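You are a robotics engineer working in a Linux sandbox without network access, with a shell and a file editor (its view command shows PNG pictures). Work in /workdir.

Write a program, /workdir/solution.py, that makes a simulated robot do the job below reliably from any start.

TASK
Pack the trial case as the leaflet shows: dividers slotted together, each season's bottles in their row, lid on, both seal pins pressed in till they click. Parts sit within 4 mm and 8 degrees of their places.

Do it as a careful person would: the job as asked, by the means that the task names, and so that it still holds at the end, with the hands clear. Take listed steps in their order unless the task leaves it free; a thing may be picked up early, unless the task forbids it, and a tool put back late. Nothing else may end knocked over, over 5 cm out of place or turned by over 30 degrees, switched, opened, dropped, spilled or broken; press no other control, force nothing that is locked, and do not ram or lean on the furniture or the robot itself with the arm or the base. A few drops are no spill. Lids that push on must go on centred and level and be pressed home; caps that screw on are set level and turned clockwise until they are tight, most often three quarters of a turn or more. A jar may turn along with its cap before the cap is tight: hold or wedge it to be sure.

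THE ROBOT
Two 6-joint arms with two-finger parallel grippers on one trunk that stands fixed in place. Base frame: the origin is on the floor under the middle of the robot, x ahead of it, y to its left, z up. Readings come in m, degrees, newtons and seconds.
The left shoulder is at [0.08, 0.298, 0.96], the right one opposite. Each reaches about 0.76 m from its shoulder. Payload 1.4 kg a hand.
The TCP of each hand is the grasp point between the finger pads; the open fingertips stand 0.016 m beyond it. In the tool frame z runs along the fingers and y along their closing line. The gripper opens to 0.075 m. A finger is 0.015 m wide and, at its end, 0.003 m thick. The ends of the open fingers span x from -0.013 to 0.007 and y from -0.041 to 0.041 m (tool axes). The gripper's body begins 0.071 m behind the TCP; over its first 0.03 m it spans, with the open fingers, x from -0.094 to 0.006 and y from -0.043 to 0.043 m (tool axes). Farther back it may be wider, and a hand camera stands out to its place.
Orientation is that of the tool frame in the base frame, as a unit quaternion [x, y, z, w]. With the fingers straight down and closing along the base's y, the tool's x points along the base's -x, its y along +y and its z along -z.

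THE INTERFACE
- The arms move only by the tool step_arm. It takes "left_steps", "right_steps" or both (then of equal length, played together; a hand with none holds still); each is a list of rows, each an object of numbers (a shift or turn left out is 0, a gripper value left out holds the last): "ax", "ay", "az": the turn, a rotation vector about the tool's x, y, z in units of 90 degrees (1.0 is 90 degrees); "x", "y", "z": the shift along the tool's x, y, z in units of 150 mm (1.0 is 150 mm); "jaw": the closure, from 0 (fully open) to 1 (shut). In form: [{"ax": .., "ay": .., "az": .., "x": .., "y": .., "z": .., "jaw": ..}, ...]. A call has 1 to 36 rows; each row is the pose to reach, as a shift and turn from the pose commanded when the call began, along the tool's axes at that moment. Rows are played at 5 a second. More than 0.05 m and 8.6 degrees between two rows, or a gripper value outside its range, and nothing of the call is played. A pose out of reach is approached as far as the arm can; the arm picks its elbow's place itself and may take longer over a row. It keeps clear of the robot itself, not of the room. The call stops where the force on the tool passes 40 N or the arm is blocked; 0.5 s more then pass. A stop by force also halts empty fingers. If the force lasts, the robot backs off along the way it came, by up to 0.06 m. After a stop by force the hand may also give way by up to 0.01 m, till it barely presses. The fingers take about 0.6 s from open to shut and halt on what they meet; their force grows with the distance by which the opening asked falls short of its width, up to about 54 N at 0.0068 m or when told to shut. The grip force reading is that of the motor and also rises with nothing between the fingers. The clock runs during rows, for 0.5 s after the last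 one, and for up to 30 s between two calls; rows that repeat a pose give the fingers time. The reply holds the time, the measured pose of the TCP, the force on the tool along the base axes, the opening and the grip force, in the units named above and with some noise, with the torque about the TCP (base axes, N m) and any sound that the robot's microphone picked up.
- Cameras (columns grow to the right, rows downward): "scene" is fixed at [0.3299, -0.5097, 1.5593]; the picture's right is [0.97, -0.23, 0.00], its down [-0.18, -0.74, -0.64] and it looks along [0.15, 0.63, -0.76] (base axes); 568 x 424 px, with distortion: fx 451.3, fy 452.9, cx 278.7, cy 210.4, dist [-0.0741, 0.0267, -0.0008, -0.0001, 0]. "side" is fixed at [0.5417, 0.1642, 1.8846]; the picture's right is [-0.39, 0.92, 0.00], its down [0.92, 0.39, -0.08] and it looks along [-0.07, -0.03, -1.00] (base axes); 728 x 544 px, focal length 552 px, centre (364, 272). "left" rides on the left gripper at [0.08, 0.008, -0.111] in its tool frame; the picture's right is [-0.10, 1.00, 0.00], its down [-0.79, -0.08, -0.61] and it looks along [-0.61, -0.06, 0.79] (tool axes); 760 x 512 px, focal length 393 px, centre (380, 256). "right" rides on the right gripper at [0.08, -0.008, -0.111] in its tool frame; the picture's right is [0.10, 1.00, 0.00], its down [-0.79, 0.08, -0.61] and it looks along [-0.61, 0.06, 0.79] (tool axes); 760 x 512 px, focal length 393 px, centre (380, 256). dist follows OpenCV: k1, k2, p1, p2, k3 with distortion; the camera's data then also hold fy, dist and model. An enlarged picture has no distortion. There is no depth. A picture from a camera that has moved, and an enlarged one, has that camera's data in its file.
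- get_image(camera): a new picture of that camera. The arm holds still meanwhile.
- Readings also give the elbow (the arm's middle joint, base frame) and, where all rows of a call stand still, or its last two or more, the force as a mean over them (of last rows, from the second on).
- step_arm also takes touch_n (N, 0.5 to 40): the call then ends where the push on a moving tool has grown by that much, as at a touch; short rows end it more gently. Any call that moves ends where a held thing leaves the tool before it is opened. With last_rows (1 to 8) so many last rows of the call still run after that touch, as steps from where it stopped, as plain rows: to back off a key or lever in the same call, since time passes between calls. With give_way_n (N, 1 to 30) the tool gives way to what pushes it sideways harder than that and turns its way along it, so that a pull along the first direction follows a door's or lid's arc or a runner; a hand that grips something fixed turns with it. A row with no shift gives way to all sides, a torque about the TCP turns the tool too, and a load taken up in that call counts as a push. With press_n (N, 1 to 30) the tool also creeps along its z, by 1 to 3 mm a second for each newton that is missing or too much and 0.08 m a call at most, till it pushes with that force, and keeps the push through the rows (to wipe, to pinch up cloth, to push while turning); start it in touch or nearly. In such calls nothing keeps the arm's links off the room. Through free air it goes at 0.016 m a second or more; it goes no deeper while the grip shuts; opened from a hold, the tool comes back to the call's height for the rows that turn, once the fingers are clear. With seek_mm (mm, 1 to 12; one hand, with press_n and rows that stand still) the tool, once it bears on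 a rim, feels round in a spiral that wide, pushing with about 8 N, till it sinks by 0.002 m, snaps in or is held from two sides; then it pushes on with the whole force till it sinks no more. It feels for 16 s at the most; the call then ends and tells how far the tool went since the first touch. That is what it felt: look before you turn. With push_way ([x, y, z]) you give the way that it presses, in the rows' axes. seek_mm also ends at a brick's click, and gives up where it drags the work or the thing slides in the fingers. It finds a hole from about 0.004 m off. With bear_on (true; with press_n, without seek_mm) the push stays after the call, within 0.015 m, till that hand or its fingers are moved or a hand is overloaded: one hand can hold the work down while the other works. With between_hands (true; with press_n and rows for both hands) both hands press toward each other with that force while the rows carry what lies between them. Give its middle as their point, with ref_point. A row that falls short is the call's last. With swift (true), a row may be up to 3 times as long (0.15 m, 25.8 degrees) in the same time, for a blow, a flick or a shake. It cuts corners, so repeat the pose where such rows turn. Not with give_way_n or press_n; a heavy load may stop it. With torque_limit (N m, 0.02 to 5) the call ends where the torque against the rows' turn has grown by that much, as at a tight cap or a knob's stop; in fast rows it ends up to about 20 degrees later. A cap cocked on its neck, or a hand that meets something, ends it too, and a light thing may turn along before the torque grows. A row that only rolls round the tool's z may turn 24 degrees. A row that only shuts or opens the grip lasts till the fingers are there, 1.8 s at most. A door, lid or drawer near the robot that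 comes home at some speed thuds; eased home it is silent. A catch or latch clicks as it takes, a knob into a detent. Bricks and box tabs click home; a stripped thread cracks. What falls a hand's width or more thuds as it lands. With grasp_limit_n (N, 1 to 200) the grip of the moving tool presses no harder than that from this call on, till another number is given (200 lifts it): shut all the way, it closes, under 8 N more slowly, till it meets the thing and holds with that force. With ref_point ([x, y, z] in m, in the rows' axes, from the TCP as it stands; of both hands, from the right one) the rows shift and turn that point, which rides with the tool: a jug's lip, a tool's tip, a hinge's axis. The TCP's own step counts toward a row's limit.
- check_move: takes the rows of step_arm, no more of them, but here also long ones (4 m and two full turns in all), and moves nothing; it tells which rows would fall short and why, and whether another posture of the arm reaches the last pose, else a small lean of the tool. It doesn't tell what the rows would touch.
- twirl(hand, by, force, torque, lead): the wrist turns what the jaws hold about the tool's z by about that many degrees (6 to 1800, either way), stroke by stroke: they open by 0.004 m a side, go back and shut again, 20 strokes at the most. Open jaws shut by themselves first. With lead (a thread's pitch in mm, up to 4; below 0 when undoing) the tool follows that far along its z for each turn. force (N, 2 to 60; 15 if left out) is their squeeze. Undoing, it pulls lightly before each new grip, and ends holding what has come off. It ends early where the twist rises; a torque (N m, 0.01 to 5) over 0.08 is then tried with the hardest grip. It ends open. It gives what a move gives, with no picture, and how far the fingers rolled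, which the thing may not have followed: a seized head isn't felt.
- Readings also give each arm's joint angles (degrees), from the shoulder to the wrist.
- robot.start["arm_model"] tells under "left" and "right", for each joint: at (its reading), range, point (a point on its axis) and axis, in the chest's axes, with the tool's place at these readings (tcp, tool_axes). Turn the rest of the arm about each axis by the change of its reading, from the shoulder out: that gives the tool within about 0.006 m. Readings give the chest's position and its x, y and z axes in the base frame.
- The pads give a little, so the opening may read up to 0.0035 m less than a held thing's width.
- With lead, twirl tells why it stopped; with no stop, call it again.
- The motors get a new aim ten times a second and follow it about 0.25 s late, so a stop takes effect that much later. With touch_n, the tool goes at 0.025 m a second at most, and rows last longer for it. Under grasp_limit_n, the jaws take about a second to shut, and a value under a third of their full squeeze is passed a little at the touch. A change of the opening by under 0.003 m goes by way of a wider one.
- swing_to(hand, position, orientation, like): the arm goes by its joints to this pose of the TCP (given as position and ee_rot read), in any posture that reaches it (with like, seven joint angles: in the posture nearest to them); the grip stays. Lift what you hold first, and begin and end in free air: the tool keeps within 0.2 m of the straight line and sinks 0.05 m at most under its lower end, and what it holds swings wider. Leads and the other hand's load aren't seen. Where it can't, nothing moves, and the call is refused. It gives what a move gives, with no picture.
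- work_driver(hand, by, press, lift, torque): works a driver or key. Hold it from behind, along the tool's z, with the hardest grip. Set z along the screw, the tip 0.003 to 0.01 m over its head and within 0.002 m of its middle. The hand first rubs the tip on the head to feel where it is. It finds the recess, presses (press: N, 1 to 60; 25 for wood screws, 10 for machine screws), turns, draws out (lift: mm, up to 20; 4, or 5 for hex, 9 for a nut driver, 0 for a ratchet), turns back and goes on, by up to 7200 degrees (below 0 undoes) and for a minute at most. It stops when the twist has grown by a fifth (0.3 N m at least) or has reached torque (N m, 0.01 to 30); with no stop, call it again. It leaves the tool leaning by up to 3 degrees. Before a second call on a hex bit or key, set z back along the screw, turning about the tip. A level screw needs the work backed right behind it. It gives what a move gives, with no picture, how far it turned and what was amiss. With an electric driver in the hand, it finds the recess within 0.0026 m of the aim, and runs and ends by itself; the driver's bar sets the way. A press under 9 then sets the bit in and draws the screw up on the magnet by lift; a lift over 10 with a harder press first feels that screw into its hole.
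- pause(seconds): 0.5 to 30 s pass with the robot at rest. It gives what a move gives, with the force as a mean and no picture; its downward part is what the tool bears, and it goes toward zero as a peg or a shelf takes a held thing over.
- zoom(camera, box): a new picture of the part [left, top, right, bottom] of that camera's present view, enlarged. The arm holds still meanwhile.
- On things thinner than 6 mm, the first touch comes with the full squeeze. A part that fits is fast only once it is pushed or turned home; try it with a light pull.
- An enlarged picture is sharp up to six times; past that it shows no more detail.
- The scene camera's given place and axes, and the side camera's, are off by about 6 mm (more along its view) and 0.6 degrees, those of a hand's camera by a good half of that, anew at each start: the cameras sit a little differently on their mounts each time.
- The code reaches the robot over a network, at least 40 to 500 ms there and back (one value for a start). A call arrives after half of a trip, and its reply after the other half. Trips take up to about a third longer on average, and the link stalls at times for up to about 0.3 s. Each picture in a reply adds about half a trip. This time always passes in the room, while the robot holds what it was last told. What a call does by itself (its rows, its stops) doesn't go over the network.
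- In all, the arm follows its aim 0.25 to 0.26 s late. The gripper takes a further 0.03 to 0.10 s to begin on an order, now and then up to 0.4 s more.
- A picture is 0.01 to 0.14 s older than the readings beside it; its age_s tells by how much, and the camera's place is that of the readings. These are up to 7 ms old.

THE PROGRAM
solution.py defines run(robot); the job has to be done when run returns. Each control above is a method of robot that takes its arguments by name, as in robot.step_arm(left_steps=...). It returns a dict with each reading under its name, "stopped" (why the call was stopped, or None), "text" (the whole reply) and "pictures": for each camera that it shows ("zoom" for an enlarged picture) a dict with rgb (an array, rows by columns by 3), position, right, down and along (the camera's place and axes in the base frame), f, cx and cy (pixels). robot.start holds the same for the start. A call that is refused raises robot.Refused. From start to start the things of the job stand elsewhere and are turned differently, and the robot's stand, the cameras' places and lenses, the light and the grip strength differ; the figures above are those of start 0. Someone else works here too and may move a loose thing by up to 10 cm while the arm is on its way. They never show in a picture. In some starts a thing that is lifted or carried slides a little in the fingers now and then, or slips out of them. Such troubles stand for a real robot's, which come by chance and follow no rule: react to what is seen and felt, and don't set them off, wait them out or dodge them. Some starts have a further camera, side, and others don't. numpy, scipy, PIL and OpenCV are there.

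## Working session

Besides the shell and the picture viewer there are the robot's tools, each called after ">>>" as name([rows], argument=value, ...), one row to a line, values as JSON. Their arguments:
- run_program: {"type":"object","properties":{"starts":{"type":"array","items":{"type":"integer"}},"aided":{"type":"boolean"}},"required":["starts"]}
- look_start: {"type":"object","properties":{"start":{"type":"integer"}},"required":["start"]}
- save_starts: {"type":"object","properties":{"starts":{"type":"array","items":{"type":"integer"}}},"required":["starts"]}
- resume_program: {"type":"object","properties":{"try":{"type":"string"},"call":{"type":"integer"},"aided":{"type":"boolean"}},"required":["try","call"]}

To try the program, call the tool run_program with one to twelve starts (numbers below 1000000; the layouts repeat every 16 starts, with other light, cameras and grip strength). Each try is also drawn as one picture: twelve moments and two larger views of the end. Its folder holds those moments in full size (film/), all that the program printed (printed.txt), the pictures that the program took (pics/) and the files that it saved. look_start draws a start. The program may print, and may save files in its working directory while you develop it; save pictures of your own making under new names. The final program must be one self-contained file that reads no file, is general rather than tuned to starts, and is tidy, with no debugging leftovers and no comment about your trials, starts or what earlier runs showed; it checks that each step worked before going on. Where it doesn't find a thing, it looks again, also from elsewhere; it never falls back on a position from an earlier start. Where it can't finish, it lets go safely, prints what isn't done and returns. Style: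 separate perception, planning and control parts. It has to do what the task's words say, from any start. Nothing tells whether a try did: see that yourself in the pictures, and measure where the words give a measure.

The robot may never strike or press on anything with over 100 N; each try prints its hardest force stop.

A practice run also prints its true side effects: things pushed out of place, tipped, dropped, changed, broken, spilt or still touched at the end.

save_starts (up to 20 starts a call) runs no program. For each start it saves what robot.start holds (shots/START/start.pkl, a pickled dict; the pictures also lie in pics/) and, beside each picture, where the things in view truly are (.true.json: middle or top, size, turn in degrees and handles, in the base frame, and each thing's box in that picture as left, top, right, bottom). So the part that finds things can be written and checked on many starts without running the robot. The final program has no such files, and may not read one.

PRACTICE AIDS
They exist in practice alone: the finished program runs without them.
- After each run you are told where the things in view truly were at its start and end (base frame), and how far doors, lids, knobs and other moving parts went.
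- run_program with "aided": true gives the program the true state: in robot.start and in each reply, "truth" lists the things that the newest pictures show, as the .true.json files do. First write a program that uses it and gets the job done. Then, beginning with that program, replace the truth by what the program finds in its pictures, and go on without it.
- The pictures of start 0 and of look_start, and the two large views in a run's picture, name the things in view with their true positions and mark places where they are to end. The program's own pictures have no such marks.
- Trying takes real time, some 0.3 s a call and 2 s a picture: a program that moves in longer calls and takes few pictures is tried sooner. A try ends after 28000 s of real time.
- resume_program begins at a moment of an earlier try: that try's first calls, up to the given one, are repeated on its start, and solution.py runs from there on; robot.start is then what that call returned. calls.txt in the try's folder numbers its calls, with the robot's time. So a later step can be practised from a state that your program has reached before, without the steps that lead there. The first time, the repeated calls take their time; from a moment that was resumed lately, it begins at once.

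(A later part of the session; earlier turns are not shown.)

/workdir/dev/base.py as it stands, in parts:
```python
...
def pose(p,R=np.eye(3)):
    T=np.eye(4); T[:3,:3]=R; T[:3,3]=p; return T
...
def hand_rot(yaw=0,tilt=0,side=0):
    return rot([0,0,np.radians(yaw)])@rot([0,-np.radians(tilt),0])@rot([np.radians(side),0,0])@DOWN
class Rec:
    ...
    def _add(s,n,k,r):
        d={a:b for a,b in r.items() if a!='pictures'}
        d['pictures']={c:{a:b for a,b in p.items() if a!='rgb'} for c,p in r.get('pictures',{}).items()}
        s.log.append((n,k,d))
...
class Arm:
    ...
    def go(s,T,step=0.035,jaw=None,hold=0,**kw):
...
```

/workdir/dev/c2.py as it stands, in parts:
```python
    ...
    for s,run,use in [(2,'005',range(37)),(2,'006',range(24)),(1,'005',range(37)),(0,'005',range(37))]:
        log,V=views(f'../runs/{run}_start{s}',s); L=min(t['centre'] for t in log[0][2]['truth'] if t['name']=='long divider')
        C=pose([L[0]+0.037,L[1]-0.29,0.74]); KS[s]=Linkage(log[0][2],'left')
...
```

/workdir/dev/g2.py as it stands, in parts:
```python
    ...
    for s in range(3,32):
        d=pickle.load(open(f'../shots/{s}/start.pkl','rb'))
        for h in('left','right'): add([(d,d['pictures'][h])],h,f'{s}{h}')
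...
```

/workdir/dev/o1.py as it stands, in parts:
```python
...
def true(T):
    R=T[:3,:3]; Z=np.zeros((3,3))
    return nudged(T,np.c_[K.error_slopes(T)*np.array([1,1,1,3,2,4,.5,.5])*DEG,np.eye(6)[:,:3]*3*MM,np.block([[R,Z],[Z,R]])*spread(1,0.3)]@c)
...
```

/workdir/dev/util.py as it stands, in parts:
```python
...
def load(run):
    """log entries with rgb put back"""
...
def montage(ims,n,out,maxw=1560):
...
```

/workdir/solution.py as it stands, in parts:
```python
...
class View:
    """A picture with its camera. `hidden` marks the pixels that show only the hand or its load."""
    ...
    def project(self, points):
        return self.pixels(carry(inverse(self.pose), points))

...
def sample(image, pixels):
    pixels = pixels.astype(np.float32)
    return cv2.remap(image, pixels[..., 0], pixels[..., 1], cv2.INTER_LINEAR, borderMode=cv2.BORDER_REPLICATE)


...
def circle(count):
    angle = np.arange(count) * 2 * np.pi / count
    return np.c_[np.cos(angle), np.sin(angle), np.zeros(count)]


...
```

View /workdir/tmp/a.png

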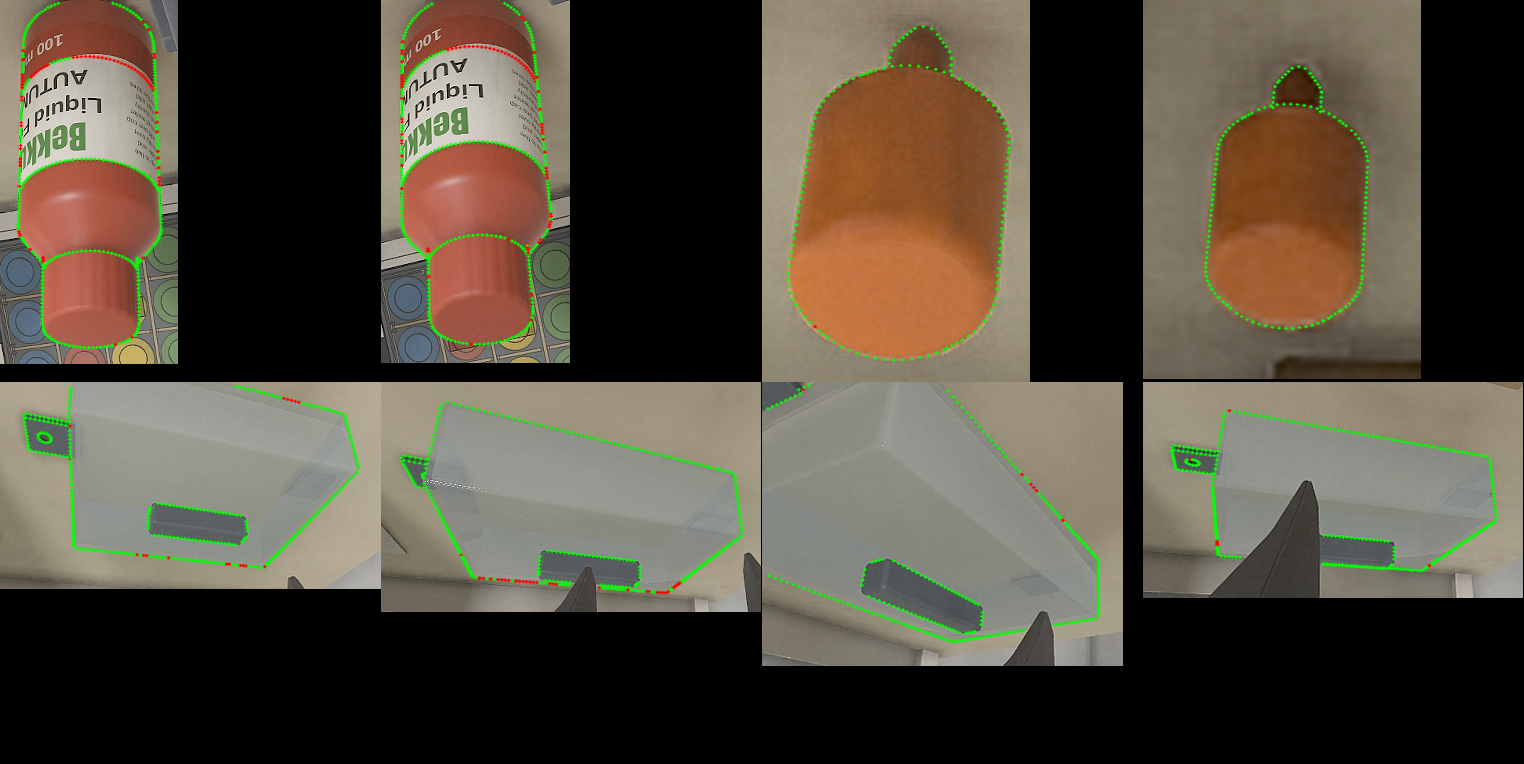

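```bash
cd /workdir
cat > dev/e3.py <<'E'
def proj(p,X):
    d=np.array(X)-p['position']; x,y,z=d@p['right'],d@p['down'],d@p['along']
    x/=z;y/=z
    if 'dist' in p:
        k=p['dist']; r=x*x+y*y; s=1+k[0]*r+k[1]*r*r; x*=s;y*=s
    return np.array([p['cx']+p['f']*x,p['cy']+p.get('fy',p['f'])*y])
def main(robot):
    a=Arm(robot,'left'); b=Arm(robot,'right')
    a.go(pose([0.36,0.22,0.93],hand_rot(-90,50)),hold=2)
    b.go(pose([0.36,-0.1,0.87],hand_rot(0,0)),hold=2)
    robot.get_image(camera='left')
    b.go(pose([0.36,-0.1,0.87],hand_rot(-70,0)),hold=2)
    robot.get_image(camera='left')
E
cat dev/base.py dev/e3.py > solution.py
cd dev; cat > ortho.py <<'E'
from ba import *
ims=[]
for s in range(16):
    best=None
    d=pickle.load(open(f'../shots/{s}/start.pkl','rb'))
    L=min(t['centre'] for c in d['pictures'] for t in json.load(open(f'../shots/{s}/pics/000_{c}.true.json'))['things'] if t['name']=='long divider')
    C=np.array([L[0]+0.037,L[1]-0.29])
    v=View(d['pictures']['side'])
    gx,gy=np.meshgrid(np.arange(0.45,-0.3,-0.003),np.arange(0.55,-0.62,-0.003),indexing='ij')
    P=np.stack([gx+C[0],gy+C[1],0*gx+0.745],-1)
    im=sample(v.rgb,v.project(P))[:,:,::-1].copy()
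    for f in(0.3,-0.3):
        for r in(0.55,0.65,0.75): cv2.circle(im,(int((0.55-(f-C[1]))/0.003),int((0.45-(0.06-C[0]))/0.003)),int(r/0.003),(255,0,255),1)
    cv2.putText(im,f'{s} {C.round(2)}',(3,12),0,0.45,(0,0,255),1)
    ims.append(im)
montage(ims,4,'../tmp/b.png')
E
python3 ortho.py
```

```text
(no output)
```

>>> run_program(starts=[2])

```text
start 2: the program ran to its end; ended at 12 s after 5 calls; force stops 0; side effects: none; picture: runs/007_start2/film.png
truly, at the start (base frame, m): long divider middle [0.443, 0.44, 0.774], turned -90.0 degrees; long divider middle [0.479, 0.44, 0.774], turned -90.0 degrees; short divider middle [0.335, 0.44, 0.774], turned -90.0 degrees; short divider middle [0.371, 0.44, 0.774], turned -90.0 degrees; short divider middle [0.407, 0.44, 0.774], turned -90.0 degrees; spring feed bottle middle [0.572, -0.158, 0.789], turned 140.0 degrees; spring feed bottle middle [0.48, -0.069, 0.789], turned -33.0 degrees; spring feed bottle middle [0.503, -0.242, 0.789], turned -35.0 degrees; summer feed bottle middle [0.348, -0.21, 0.789], turned 43.0 degrees; summer feed bottle middle [0.403, -0.061, 0.789], turned -158.0 degrees; summer feed bottle middle [0.498, -0.384, 0.789], turned -126.0 degrees; autumn feed bottle middle [0.603, 0.017, 0.789], turned -63.0 degrees; autumn feed bottle middle [0.588, -0.08, 0.789], turned -100.0 degrees; autumn feed bottle middle [0.32, 0.031, 0.789], turned 177.0 degrees; winter feed bottle middle [0.439, -0.142, 0.789], turned 10.0 degrees; winter feed bottle middle [0.617, -0.236, 0.789], turned 149.0 degrees
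truly, at the end (base frame, m): long divider middle [0.443, 0.44, 0.774], turned -90.0 degrees; long divider middle [0.479, 0.44, 0.774], turned -90.0 degrees; short divider middle [0.335, 0.44, 0.774], turned -90.0 degrees; short divider middle [0.371, 0.44, 0.774], turned -90.0 degrees; short divider middle [0.407, 0.44, 0.774], turned -90.0 degrees; spring feed bottle middle [0.572, -0.158, 0.789], turned 140.0 degrees; spring feed bottle middle [0.48, -0.069, 0.789], turned -33.0 degrees; spring feed bottle middle [0.503, -0.242, 0.789], turned -35.0 degrees; summer feed bottle middle [0.348, -0.21, 0.789], turned 43.0 degrees; summer feed bottle middle [0.403, -0.061, 0.789], turned -158.0 degrees; summer feed bottle middle [0.498, -0.384, 0.789], turned -126.0 degrees; autumn feed bottle middle [0.603, 0.017, 0.789], turned -63.0 degrees; autumn feed bottle middle [0.588, -0.08, 0.789], turned -100.0 degrees; autumn feed bottle middle [0.32, 0.031, 0.789], turned 177.0 degrees; winter feed bottle middle [0.439, -0.142, 0.789], turned 10.0 degrees; winter feed bottle middle [0.617, -0.236, 0.789], turned 149.0 degrees
```

View /workdir/tmp/b.png

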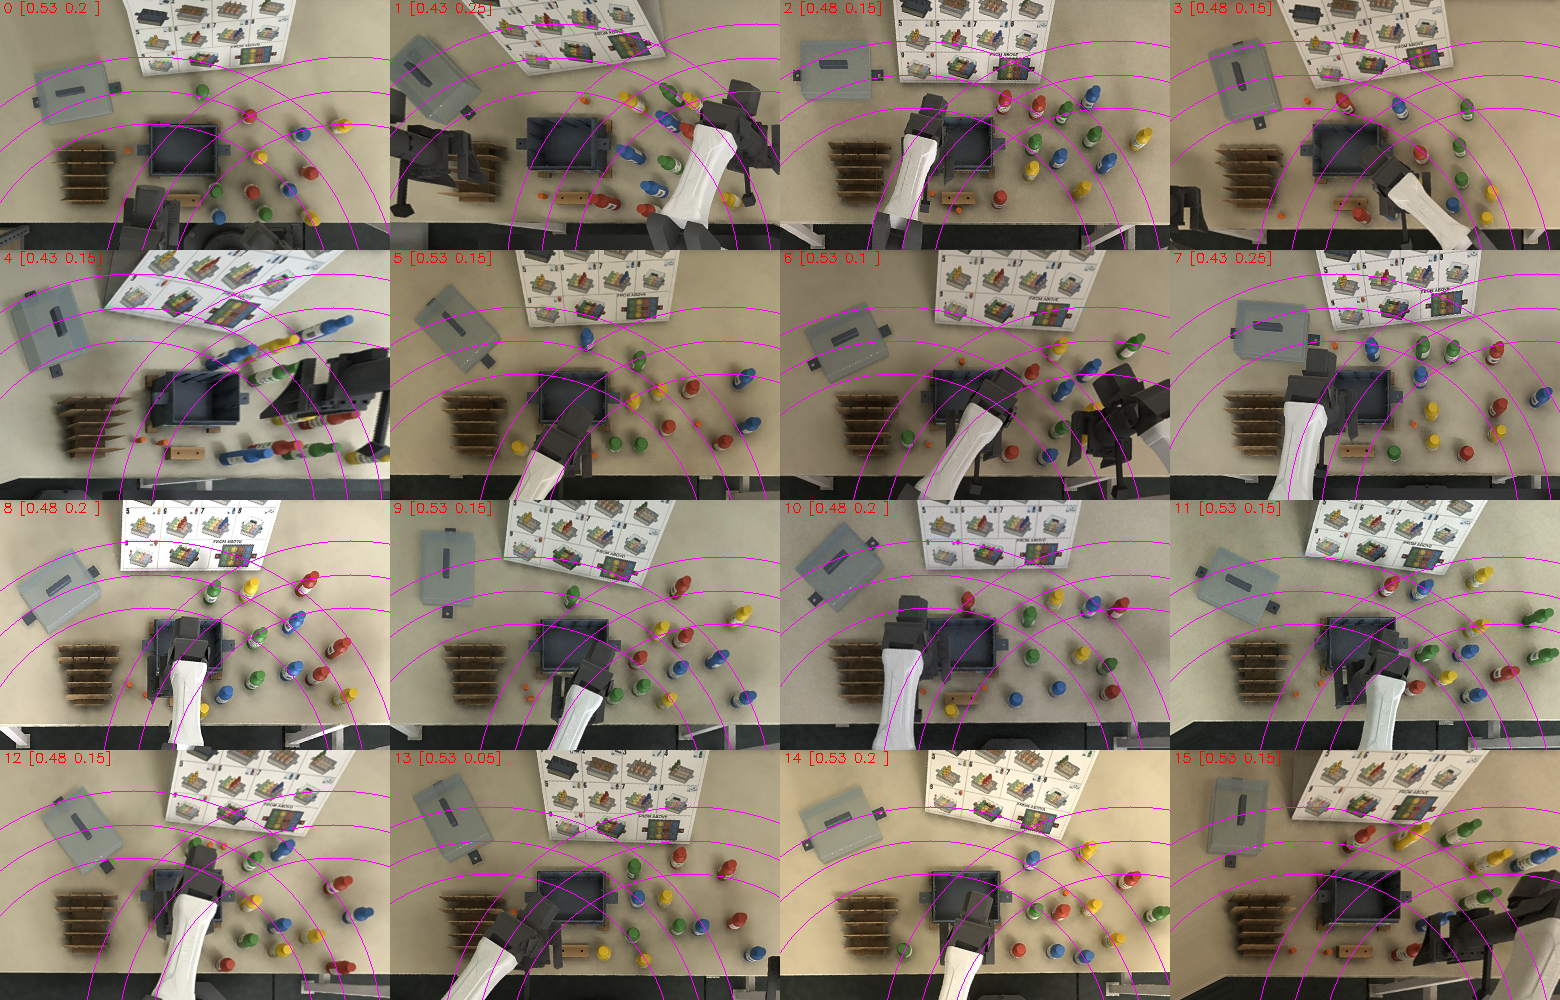

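```bash
cd /workdir; ls -la . src dev tmp runs | head -150
```

```text
.:
total 44
drwxr-xr-x  9 agent agent 4096 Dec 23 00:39 .
drwxr-xr-x 22 root  root  4096 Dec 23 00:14 ..
drwxr-xr-x  2 agent agent 4096 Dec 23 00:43 dev
drwxr-xr-x  2 agent agent 4096 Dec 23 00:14 pics
drwxr-xr-x  9 agent agent 4096 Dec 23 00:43 runs
drwxr-xr-x 38 agent agent 4096 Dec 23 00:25 shots
-rw-r--r--  1 agent agent 2965 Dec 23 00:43 solution.py
drwxr-xr-x  2 agent agent 4096 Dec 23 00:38 src
drwxr-xr-x  3 agent agent 4096 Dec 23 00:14 start0
drwxr-xr-x  2 agent agent 4096 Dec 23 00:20 tmp

dev:
total 112
drwxr-xr-x 2 agent agent  4096 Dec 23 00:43 .
drwxr-xr-x 9 agent agent  4096 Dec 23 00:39 ..
-rw-r--r-- 1 agent agent  4804 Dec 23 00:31 ba.py
-rw-r--r-- 1 agent agent  2407 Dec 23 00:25 base.py
-rwxr-xr-x 1 agent agent   329 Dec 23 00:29 build.sh
-rw-r--r-- 1 agent agent  2519 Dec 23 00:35 c1.py
-rw-r--r-- 1 agent agent  4511 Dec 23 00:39 c2.py
-rw-r--r-- 1 agent agent  1538 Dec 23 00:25 e1.py
-rw-r--r-- 1 agent agent  1628 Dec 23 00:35 e2.py
-rw-r--r-- 1 agent agent   558 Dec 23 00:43 e3.py
-rw-r--r-- 1 agent agent   502 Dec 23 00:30 g1.py
-rw-r--r-- 1 agent agent  2503 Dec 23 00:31 g2.py
-rw-r--r-- 1 agent agent   389 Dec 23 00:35 k1.py
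-rw-r--r-- 1 agent agent   284 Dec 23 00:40 kin0.pkl
-rw-r--r-- 1 agent agent   284 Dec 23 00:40 kin1.pkl
-rw-r--r-- 1 agent agent   284 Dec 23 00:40 kin2.pkl
-rw-r--r-- 1 agent agent  1801 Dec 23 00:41 o1.py
-rw-r--r-- 1 agent agent  2689 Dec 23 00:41 o2.py
-rw-r--r-- 1 agent agent   804 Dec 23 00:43 ortho.py
-rw-r--r-- 1 agent agent 23556 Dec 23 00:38 sol.py
-rw-r--r-- 1 agent agent  2239 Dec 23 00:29 util.py

runs:
total 36
drwxr-xr-x 9 agent agent 4096 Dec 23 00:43 .
drwxr-xr-x 9 agent agent 4096 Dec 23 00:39 ..
drwxr-xr-x 4 agent agent 4096 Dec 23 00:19 002_start14
drwxr-xr-x 4 agent agent 4096 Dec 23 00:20 003_start0
drwxr-xr-x 4 agent agent 4096 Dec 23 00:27 005_start0
drwxr-xr-x 4 agent agent 4096 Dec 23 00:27 005_start1
drwxr-xr-x 4 agent agent 4096 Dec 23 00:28 005_start2
drwxr-xr-x 4 agent agent 4096 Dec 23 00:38 006_start2
drwxr-xr-x 4 agent agent 4096 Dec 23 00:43 007_start2

src:
total 36
drwxr-xr-x 2 agent agent  4096 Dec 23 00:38 .
drwxr-xr-x 9 agent agent  4096 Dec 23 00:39 ..
-rw-r--r-- 1 agent agent  2429 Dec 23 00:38 a_geometry.py
-rw-r--r-- 1 agent agent 15023 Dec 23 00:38 c_edges.py
-rw-r--r-- 1 agent agent  2084 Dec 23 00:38 d_models.py
-rw-r--r-- 1 agent agent  4014 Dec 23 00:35 f_kinematics.py

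tmp:
total 9348
drwxr-xr-x 2 agent agent    4096 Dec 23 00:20 .
drwxr-xr-x 9 agent agent    4096 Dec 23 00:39 ..
-rw-r--r-- 1 agent agent  925230 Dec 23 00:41 a.png
-rw-r--r-- 1 agent agent 2532478 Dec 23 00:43 b.png
-rw-r--r-- 1 agent agent     588 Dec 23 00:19 cat.py
-rw-r--r-- 1 agent agent 1578380 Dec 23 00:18 m0.png
-rw-r--r-- 1 agent agent 1532166 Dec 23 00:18 m1.png
-rw-r--r-- 1 agent agent 1502790 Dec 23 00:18 m2.png
-rw-r--r-- 1 agent agent 1471576 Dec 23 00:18 m3.png
-rw-r--r-- 1 agent agent     959 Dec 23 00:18 mont.py
```

```bash
cd /workdir; cat src/a_geometry.py src/c_edges.py
```

```text
"""Packs the trial case: dividers, bottles by season, lid and seal pins.

The arms' readings are too coarse for this job, so every fine move is steered by the hand's camera:
edge models of the fingers, the case and the parts are fitted to its pictures.

Parts of the file: geometry, the parts' measures, perception, planning, control, the job.
"""
import itertools
from dataclasses import dataclass

import cv2
import numpy as np
from scipy.spatial.transform import Rotation

# ======================================================================================
# Geometry
# ======================================================================================

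MM = 0.001
DEG = np.pi / 180
EX, EY, EZ = np.eye(3)


def rot(vector):
    return Rotation.from_rotvec(vector).as_matrix()


def rotvec(matrix):
    return Rotation.from_matrix(matrix).as_rotvec()


def unit(v):
    v = np.asarray(v, float)
    return v / np.maximum(np.linalg.norm(v, axis=-1, keepdims=True), 1e-12)


def norm(v):
    return np.linalg.norm(v, axis=-1)


def wrap(angle, period=2 * np.pi):
    return (angle + period / 2) % period - period / 2


def pose(position=(0, 0, 0), axes=np.eye(3)):
    frame = np.eye(4)
    frame[:3, :3], frame[:3, 3] = axes, position
    return frame


def flat_pose(x, y, z, yaw=0.0):
    return pose((x, y, z), rot(yaw * EZ))


def inverse(frame):
    return pose(-frame[:3, :3].T @ frame[:3, 3], frame[:3, :3].T)


def carry(frame, points):
    return np.asarray(points, float) @ frame[:3, :3].T + frame[:3, 3]


def shifted(frame, shift):
    return pose(frame[:3, 3] + shift, frame[:3, :3])


def nudged(frame, twist):
    """The frame shifted by twist[:3] and turned about its origin by twist[3:], in its parent's axes."""
    return pose(frame[:3, 3] + twist[:3], rot(twist[3:]) @ frame[:3, :3])


def twist_to(frame, goal):
    """The twist that nudges the frame onto the goal."""
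    return np.r_[goal[:3, 3] - frame[:3, 3], rotvec(goal[:3, :3] @ frame[:3, :3].T)]


def yaw_of(frame):
    return np.arctan2(frame[1, 0], frame[0, 0])


def lean_of(frame):
    return np.arccos(np.clip(frame[2, 2], -1, 1))


def spread(shift, turn):
    """Six standard deviations of a twist, from millimetres and degrees (one or three of each)."""
    return np.r_[np.broadcast_to(shift, 3) * MM, np.broadcast_to(turn, 3) * DEG]


def corners(low, high):
    return np.array(list(itertools.product(*zip(low, high))), float)
# ======================================================================================
# Perception: pictures and edge models
# ======================================================================================


class View:
    """A picture with its camera. `hidden` marks the pixels that show only the hand or its load."""

    def __init__(self, picture):
        self.rgb = np.ascontiguousarray(picture["rgb"])
        self.f = float(picture["f"])
        self.centre = np.array([picture["cx"], picture["cy"]], float) - 0.5
        if picture.get("dist") is not None:
            lens = np.array([[self.f, 0, self.centre[0]], [0, picture["fy"], self.centre[1]], [0, 0, 1]])
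            ideal = lens.copy()
            ideal[1, 1] = self.f
            self.rgb = cv2.undistort(self.rgb, lens, np.array(picture["dist"], float), None, ideal)
        axes = np.column_stack([picture[k] for k in ("right", "down", "along")])
        self.pose = pose(picture["position"], rot(rotvec(axes)))
        self.size = np.array(self.rgb.shape[1::-1])
        self.smooth = cv2.GaussianBlur(self.rgb.astype(np.float32), (0, 0), 0.7)
        self.hidden = np.zeros(self.rgb.shape[:2], np.uint8)

    def pixels(self, points):
        """Pixels of points given in the camera's frame."""
        return self.f * points[..., :2] / np.maximum(points[..., 2:], 1e-3) + self.centre

    def project(self, points):
        return self.pixels(carry(inverse(self.pose), points))

    def ray(self, pixels):
        slope = (np.asarray(pixels, float) - self.centre) / self.f
        return unit(slope @ self.pose[:3, :2].T + self.pose[:3, 2])

    def at_height(self, pixels, z):
        ray = self.ray(pixels)
        return self.pose[:3, 3] + ray * (z - self.pose[2, 3]) / np.minimum(ray[..., 2:], -1e-3)

    def shows(self, pixels, hidden=None, border=3):
        inside = np.all((pixels > border) & (pixels < self.size - 1 - border), axis=-1)
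        return inside & (lookup(self.hidden if hidden is None else hidden, pixels) == 0)

    def hiding(self, bodies, margin=2):
        """The hidden mask with further convex bodies (their corners, base frame) drawn in."""
        mask = self.hidden.copy()
        for corners in bodies:
            local = carry(inverse(self.pose), corners)
            if local[:, 2].min() > 0.01:
                draw_hull(mask, self.pixels(local), margin)
        return mask


def lookup(image, pixels):
    column = np.clip(np.rint(pixels[..., 0]), 0, image.shape[1] - 1).astype(int)
    row = np.clip(np.rint(pixels[..., 1]), 0, image.shape[0] - 1).astype(int)
    return image[row, column]


def sample(image, pixels):
    pixels = pixels.astype(np.float32)
    return cv2.remap(image, pixels[..., 0], pixels[..., 1], cv2.INTER_LINEAR, borderMode=cv2.BORDER_REPLICATE)


def draw_hull(mask, pixels, margin=0):
    hull = cv2.convexHull(np.clip(np.rint(pixels), -20000, 20000).astype(np.int32))
    cv2.fillConvexPoly(mask, hull, 1)
    if margin:
        cv2.polylines(mask, [hull], True, 1, int(2 * margin))


class Shape:
    """Points along a body's edges, each with the normals of its two faces, and boxes that hide them."""

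    def __init__(self, step=4 * MM):
        self.step = step
        self.rows = np.zeros((0, 13))
        self.solids = []

    def add(self, points, tangents, face_a, face_b, radius=0.0):
        columns = np.broadcast_arrays(points, tangents, face_a, face_b)
        self.rows = np.vstack([self.rows, np.c_[np.hstack(columns), np.full(len(points), radius)]])

    def line(self, start, end, face_a, face_b, radius=0.0):
        start, end = np.array(start, float), np.array(end, float)
        way = unit(end - start)
        length = norm(end - start) - 2 * radius
        count = max(1, round(length / self.step))
        along = radius + (np.arange(count) + 0.5) / count * length
        self.add(start + along[:, None] * way, way, face_a, face_b, radius)

    def box(self, corner_a, corner_b, radius=0.0, solid=True):
        ends = np.sort([corner_a, corner_b], axis=0)
        for (i, j, k), a, b in itertools.product(((0, 1, 2), (1, 2, 0), (2, 0, 1)), (0, 1), (0, 1)):
            tips = np.zeros((2, 3))
            tips[:, i], tips[:, j], tips[:, k] = ends[:, i], ends[a, j], ends[b, k]
            self.line(*tips, (2 * a - 1) * np.eye(3)[j], (2 * b - 1) * np.eye(3)[k], radius)
        if solid:
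            self.solids.append(ends + np.array([[1], [-1]]) * (radius * 0.6 + 0.1 * MM))

    def hole(self, middle, radius, count=14):
        out = circle(count)
        self.add(middle + radius * out, np.cross(EZ, out), EZ, EZ)

    def outline(self, eye):
        """The edge points that show from the eye, and their tangents. A rounded edge shows only as a contour."""
        points, tangents, face_a, face_b, radius = np.split(self.rows, [3, 6, 9, 12], axis=1)
        sight = eye - points
        sees_a, sees_b = np.sum(face_a * sight, 1) > 0, np.sum(face_b * sight, 1) > 0
        keep = np.where(radius[:, 0] > 0, sees_a != sees_b, sees_a | sees_b)
        across = unit(np.cross(tangents, sight))
        sign = np.where(np.sum(across * (face_a + face_b), 1, keepdims=True) < 0, -1, 1)
        points = (points + radius * (sign * across - face_a - face_b))[keep]
        tangents = (sign * tangents)[keep]
        if self.solids:
            sight = eye - points
            reach = (np.array(self.solids)[:, :, None] - points) / np.where(np.abs(sight) < 1e-9, 1e-9, sight)
            enter, leave = reach.min(1).max(-1), reach.max(1).min(-1)
            free = ~np.any((enter < leave) & (leave > 0) & (enter < 1), axis=0)
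            points, tangents = points[free], tangents[free]
        return points, tangents


class Round:
    """A body turned about its z axis; the profile lists (radius, height) from the foot up."""

    def __init__(self, profile, bands=(), step=2.5 * MM):
        self.profile = np.array(profile, float)
        self.bands = bands
        self.step = step

    def outline(self, eye):
        """The contour as seen from the eye and the near sides of the printed bands, with tangents."""
        ends = np.vstack([self.profile[0] * [0, 1], self.profile, self.profile[-1] * [0, 1]])
        faces = unit(np.diff(ends, axis=0)[:, ::-1] * [1, -1])
        toward, away = unit(eye * [1, 1, 0]), max(norm(eye[:2]), 1e-6)
        points, outward, tangents = [], [], []
        for i, (radius, height) in enumerate(list(self.profile) + list(self.bands)):
            out = circle(max(8, int(2 * np.pi * radius / self.step)))
            ring = radius * out + height * EZ
            if i < len(self.profile):
                below, above = (face[0] * out + face[1] * EZ for face in faces[i:i + 2])
                keep = np.sum(below * (eye - ring), 1) * np.sum(above * (eye - ring), 1) < 0
            else:
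                below = above = out
                keep = np.sum(out * unit(eye - ring), 1) > 0.15
            points.append(ring[keep])
            outward.append((below + above)[keep])
            tangents.append(np.cross(EZ, out)[keep])
        for low, high, face in zip(self.profile, self.profile[1:], faces[1:]):
            cosine = (low[0] - face[1] * (eye[2] - low[1]) / max(face[0], 1e-6)) / away
            count = int(norm(high - low) / self.step + 0.4)
            for sign in (-1, 1) if abs(cosine) < 1 and count else ():
                plane = np.array([cosine * toward + sign * np.sqrt(1 - cosine ** 2) * np.cross(EZ, toward), EZ])
                points.append((low + (np.arange(count)[:, None] + 0.5) / count * (high - low)) @ plane)
                outward.append(np.tile(face @ plane, (count, 1)))
                tangents.append(np.tile(unit(high - low) @ plane, (count, 1)))
        points, outward, tangents = np.vstack(points), np.vstack(outward), np.vstack(tangents)
        sight = eye - points
        tangents = tangents * np.where(np.sum(np.cross(tangents, sight) * outward, 1, keepdims=True) < 0, -1, 1)
        heights = np.linspace(self.profile[0, 1], self.profile[-1, 1], 50)
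        share = (heights - points[:, 2:]) / np.where(np.abs(sight[:, 2:]) < 1e-6, 1e-6, sight[:, 2:])
        distance = norm(points[:, None, :2] + share[..., None] * sight[:, None, :2])
        radii = np.interp(heights, self.profile[:, 1], self.profile[:, 0])
        free = ~np.any((share > 0) & (distance < radii - 0.2 * MM), axis=1)
        return points[free], tangents[free]


def circle(count):
    angle = np.arange(count) * 2 * np.pi / count
    return np.c_[np.cos(angle), np.sin(angle), np.zeros(count)]


def edge_candidates(view, pixels, normals, reach, keep=4):
    """For each pixel, the offsets along its normal of the strongest colour steps, and their weights."""
    steps = np.arange(-reach - 2, reach + 3)
    grid = pixels[:, None] + steps[None, :, None] * normals[:, None]
    along = (normals[:, ::-1] * [1, -1])[:, None]
    profile = sum(sample(view.smooth, grid + k * along) for k in (-1.5, 0, 1.5)) / 3
    slope = norm(profile[:, 2:] - profile[:, :-2]) / np.sqrt(3)
    before, here, after = slope[:, :-2], slope[:, 1:-1], slope[:, 2:]
    offset = steps[2:-2] + np.clip(0.5 * (before - after) / np.minimum(before - 2 * here + after, -1e-6), -1, 1)
    contrast = np.maximum(here - 3, 0) / (profile[:, 2:-2].mean(-1) + 25) * ((here > before) & (here >= after))
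    order = np.argsort(-contrast, axis=1)[:, :keep]
    offset, contrast = np.take_along_axis(offset, order, 1), np.take_along_axis(contrast, order, 1)
    return offset, contrast / (contrast + 0.08) * np.sqrt(contrast / (contrast[:, :1] + 1e-6))


class EdgeMap:
    """For every pixel and each of eight directions, how near an edge of that direction runs (0 to 1)."""

    BINS = 8

    def __init__(self, view, tolerance):
        self.view = view
        tone = np.log(cv2.GaussianBlur(view.smooth, (0, 0), 0.8) + 25)
        gx, gy = (cv2.Sobel(tone, cv2.CV_32F, *order) for order in ((1, 0), (0, 1)))
        channel = np.argmax(gx ** 2 + gy ** 2, axis=2)[..., None]
        gx, gy = (np.take_along_axis(g, channel, 2)[..., 0] for g in (gx, gy))
        edges = cv2.Canny((gx * 1000).astype(np.int16), (gy * 1000).astype(np.int16), 90, 180, L2gradient=True) > 0
        angle = np.arctan2(gy, gx)
        layers = []
        for k in range(self.BINS):
            alike = edges & (np.abs(wrap(angle - k * np.pi / self.BINS, np.pi)) < 0.8 * np.pi / self.BINS)
            distance = cv2.distanceTransform((~alike).astype(np.uint8), cv2.DIST_L2, 3)
            layers.append(np.exp(-0.5 * np.minimum(distance / tolerance, 8) ** 2))
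        self.nearness = np.array(layers)

    def score(self, frames, points, tangents):
        """For each frame (camera from shape), the share of the outline that lies on edges."""
        place = points @ frames[:, :3, :3].transpose(0, 2, 1) + frames[:, None, :3, 3]
        pixels = self.view.pixels(place)
        way = self.view.pixels(place + MM * tangents @ frames[:, :3, :3].transpose(0, 2, 1)) - pixels
        layer = np.rint(np.arctan2(way[..., 0], -way[..., 1]) * self.BINS / np.pi).astype(int) % self.BINS
        spot = np.clip(np.rint(pixels), 0, self.view.size - 1).astype(int)
        return np.where(self.view.shows(pixels), self.nearness[layer, spot[..., 1], spot[..., 0]], 0.3).mean(1)


@dataclass
class Sight:
    """A shape in a picture; hidden overrides the picture's own mask."""
    view: View
    shape: object
    hidden: np.ndarray = None

    def visible(self, frame):
        """Points, pixels and picture normals of the outline, with the shape at `frame` in the camera."""
        points, tangents = self.shape.outline(inverse(frame)[:3, 3])
        local = carry(frame, points)
        pixels = self.view.pixels(local)
        way = self.view.pixels(carry(frame, points + 0.1 * MM * tangents)) - pixels
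        keep = self.view.shows(pixels, self.hidden) & (local[:, 2] > 0.02)
        return points[keep], pixels[keep], unit(way[keep, ::-1] * [1, -1])


@dataclass
class Fit:
    x: np.ndarray
    doubt: np.ndarray
    matched: float
    shown: int

    @property
    def support(self):
        return self.matched / max(self.shown, 1)


def fit_edges(sights, place, sigma, reaches=(10, 5, 3), x=None):
    """Moves the unknowns x till the shapes' outlines lie on edges.

    place(x) gives each sight's frame (camera from shape); sigma is how far from zero x is expected.
    """
    sigma = np.asarray(sigma, float)
    x = np.zeros(len(sigma)) if x is None else np.array(x, float)
    for reach in reaches:
        frames = place(x)
        moved = [place(x + 1e-3 * step) for step in np.diag(sigma)]
        slopes, offsets, strengths = [], [], []
        for i, sight in enumerate(sights):
            points, pixels, normals = sight.visible(frames[i])
            if len(points):
                shifts = [sight.view.pixels(carry(other[i], points)) - pixels for other in moved]
                slopes.append(np.sum(np.array(shifts) * normals, -1).T / 1e-3)
                offset, strength = edge_candidates(sight.view, pixels, normals, reach)
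                offsets.append(offset)
                strengths.append(strength)
        if not slopes:
            return Fit(x, sigma, 0.0, 0)
        slopes, offsets, strengths = np.vstack(slopes), np.vstack(offsets), np.vstack(strengths)
        step = np.zeros(len(x))
        for width in np.geomspace(reach / 2, max(reach / 6, 0.7), 8):
            miss = offsets - (slopes @ step)[:, None]
            weight = strengths * np.exp(-0.5 * (miss / width) ** 2)
            weight /= weight.sum(1, keepdims=True) + 0.25
            noise = max(width, 1.5) ** 2
            normal = slopes.T @ (weight.sum(1, keepdims=True) * slopes) / noise + np.eye(len(x))
            step = np.linalg.solve(normal, slopes.T @ np.sum(weight * offsets, 1) / noise - x / sigma)
        x = x + step * sigma
    hits = (np.abs(offsets - (slopes @ step)[:, None]) < 1.2) & (strengths > 0.15)
    return Fit(x, np.sqrt(np.diag(np.linalg.inv(normal))) * sigma, float(hits.any(1).sum()), len(slopes))


def search_edges(sight, place, sigma):
    """Like fit_edges for one sight, but from far off: tries many values of x and refines the best."""
    sigma = np.asarray(sigma, float)
    random = np.random.default_rng(1)
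    points, tangents = sight.shape.outline(inverse(place(0 * sigma)[0])[:3, 3])
    stride = max(1, len(points) // 200)
    best = np.zeros((1, len(sigma)))
    for tolerance, scatter, count, keep in ((7, 1.1, 2500, 40), (4, 0.3, 1200, 15), (2.5, 0.12, 600, 5)):
        edges = EdgeMap(sight.view, tolerance)
        tries = best[random.integers(len(best), size=count)] + scatter * sigma * random.normal(size=(count, len(sigma)))
        tries = np.vstack([best, tries])
        score = edges.score(np.array([place(x)[0] for x in tries]), points[::stride], tangents[::stride])
        best = tries[np.argsort(0.002 * np.sum((tries / sigma) ** 2, 1) - score)[:keep]]
    return max((fit_edges([sight], place, sigma, x=x) for x in best), key=lambda fit: fit.matched - 0.3 * fit.shown)
```

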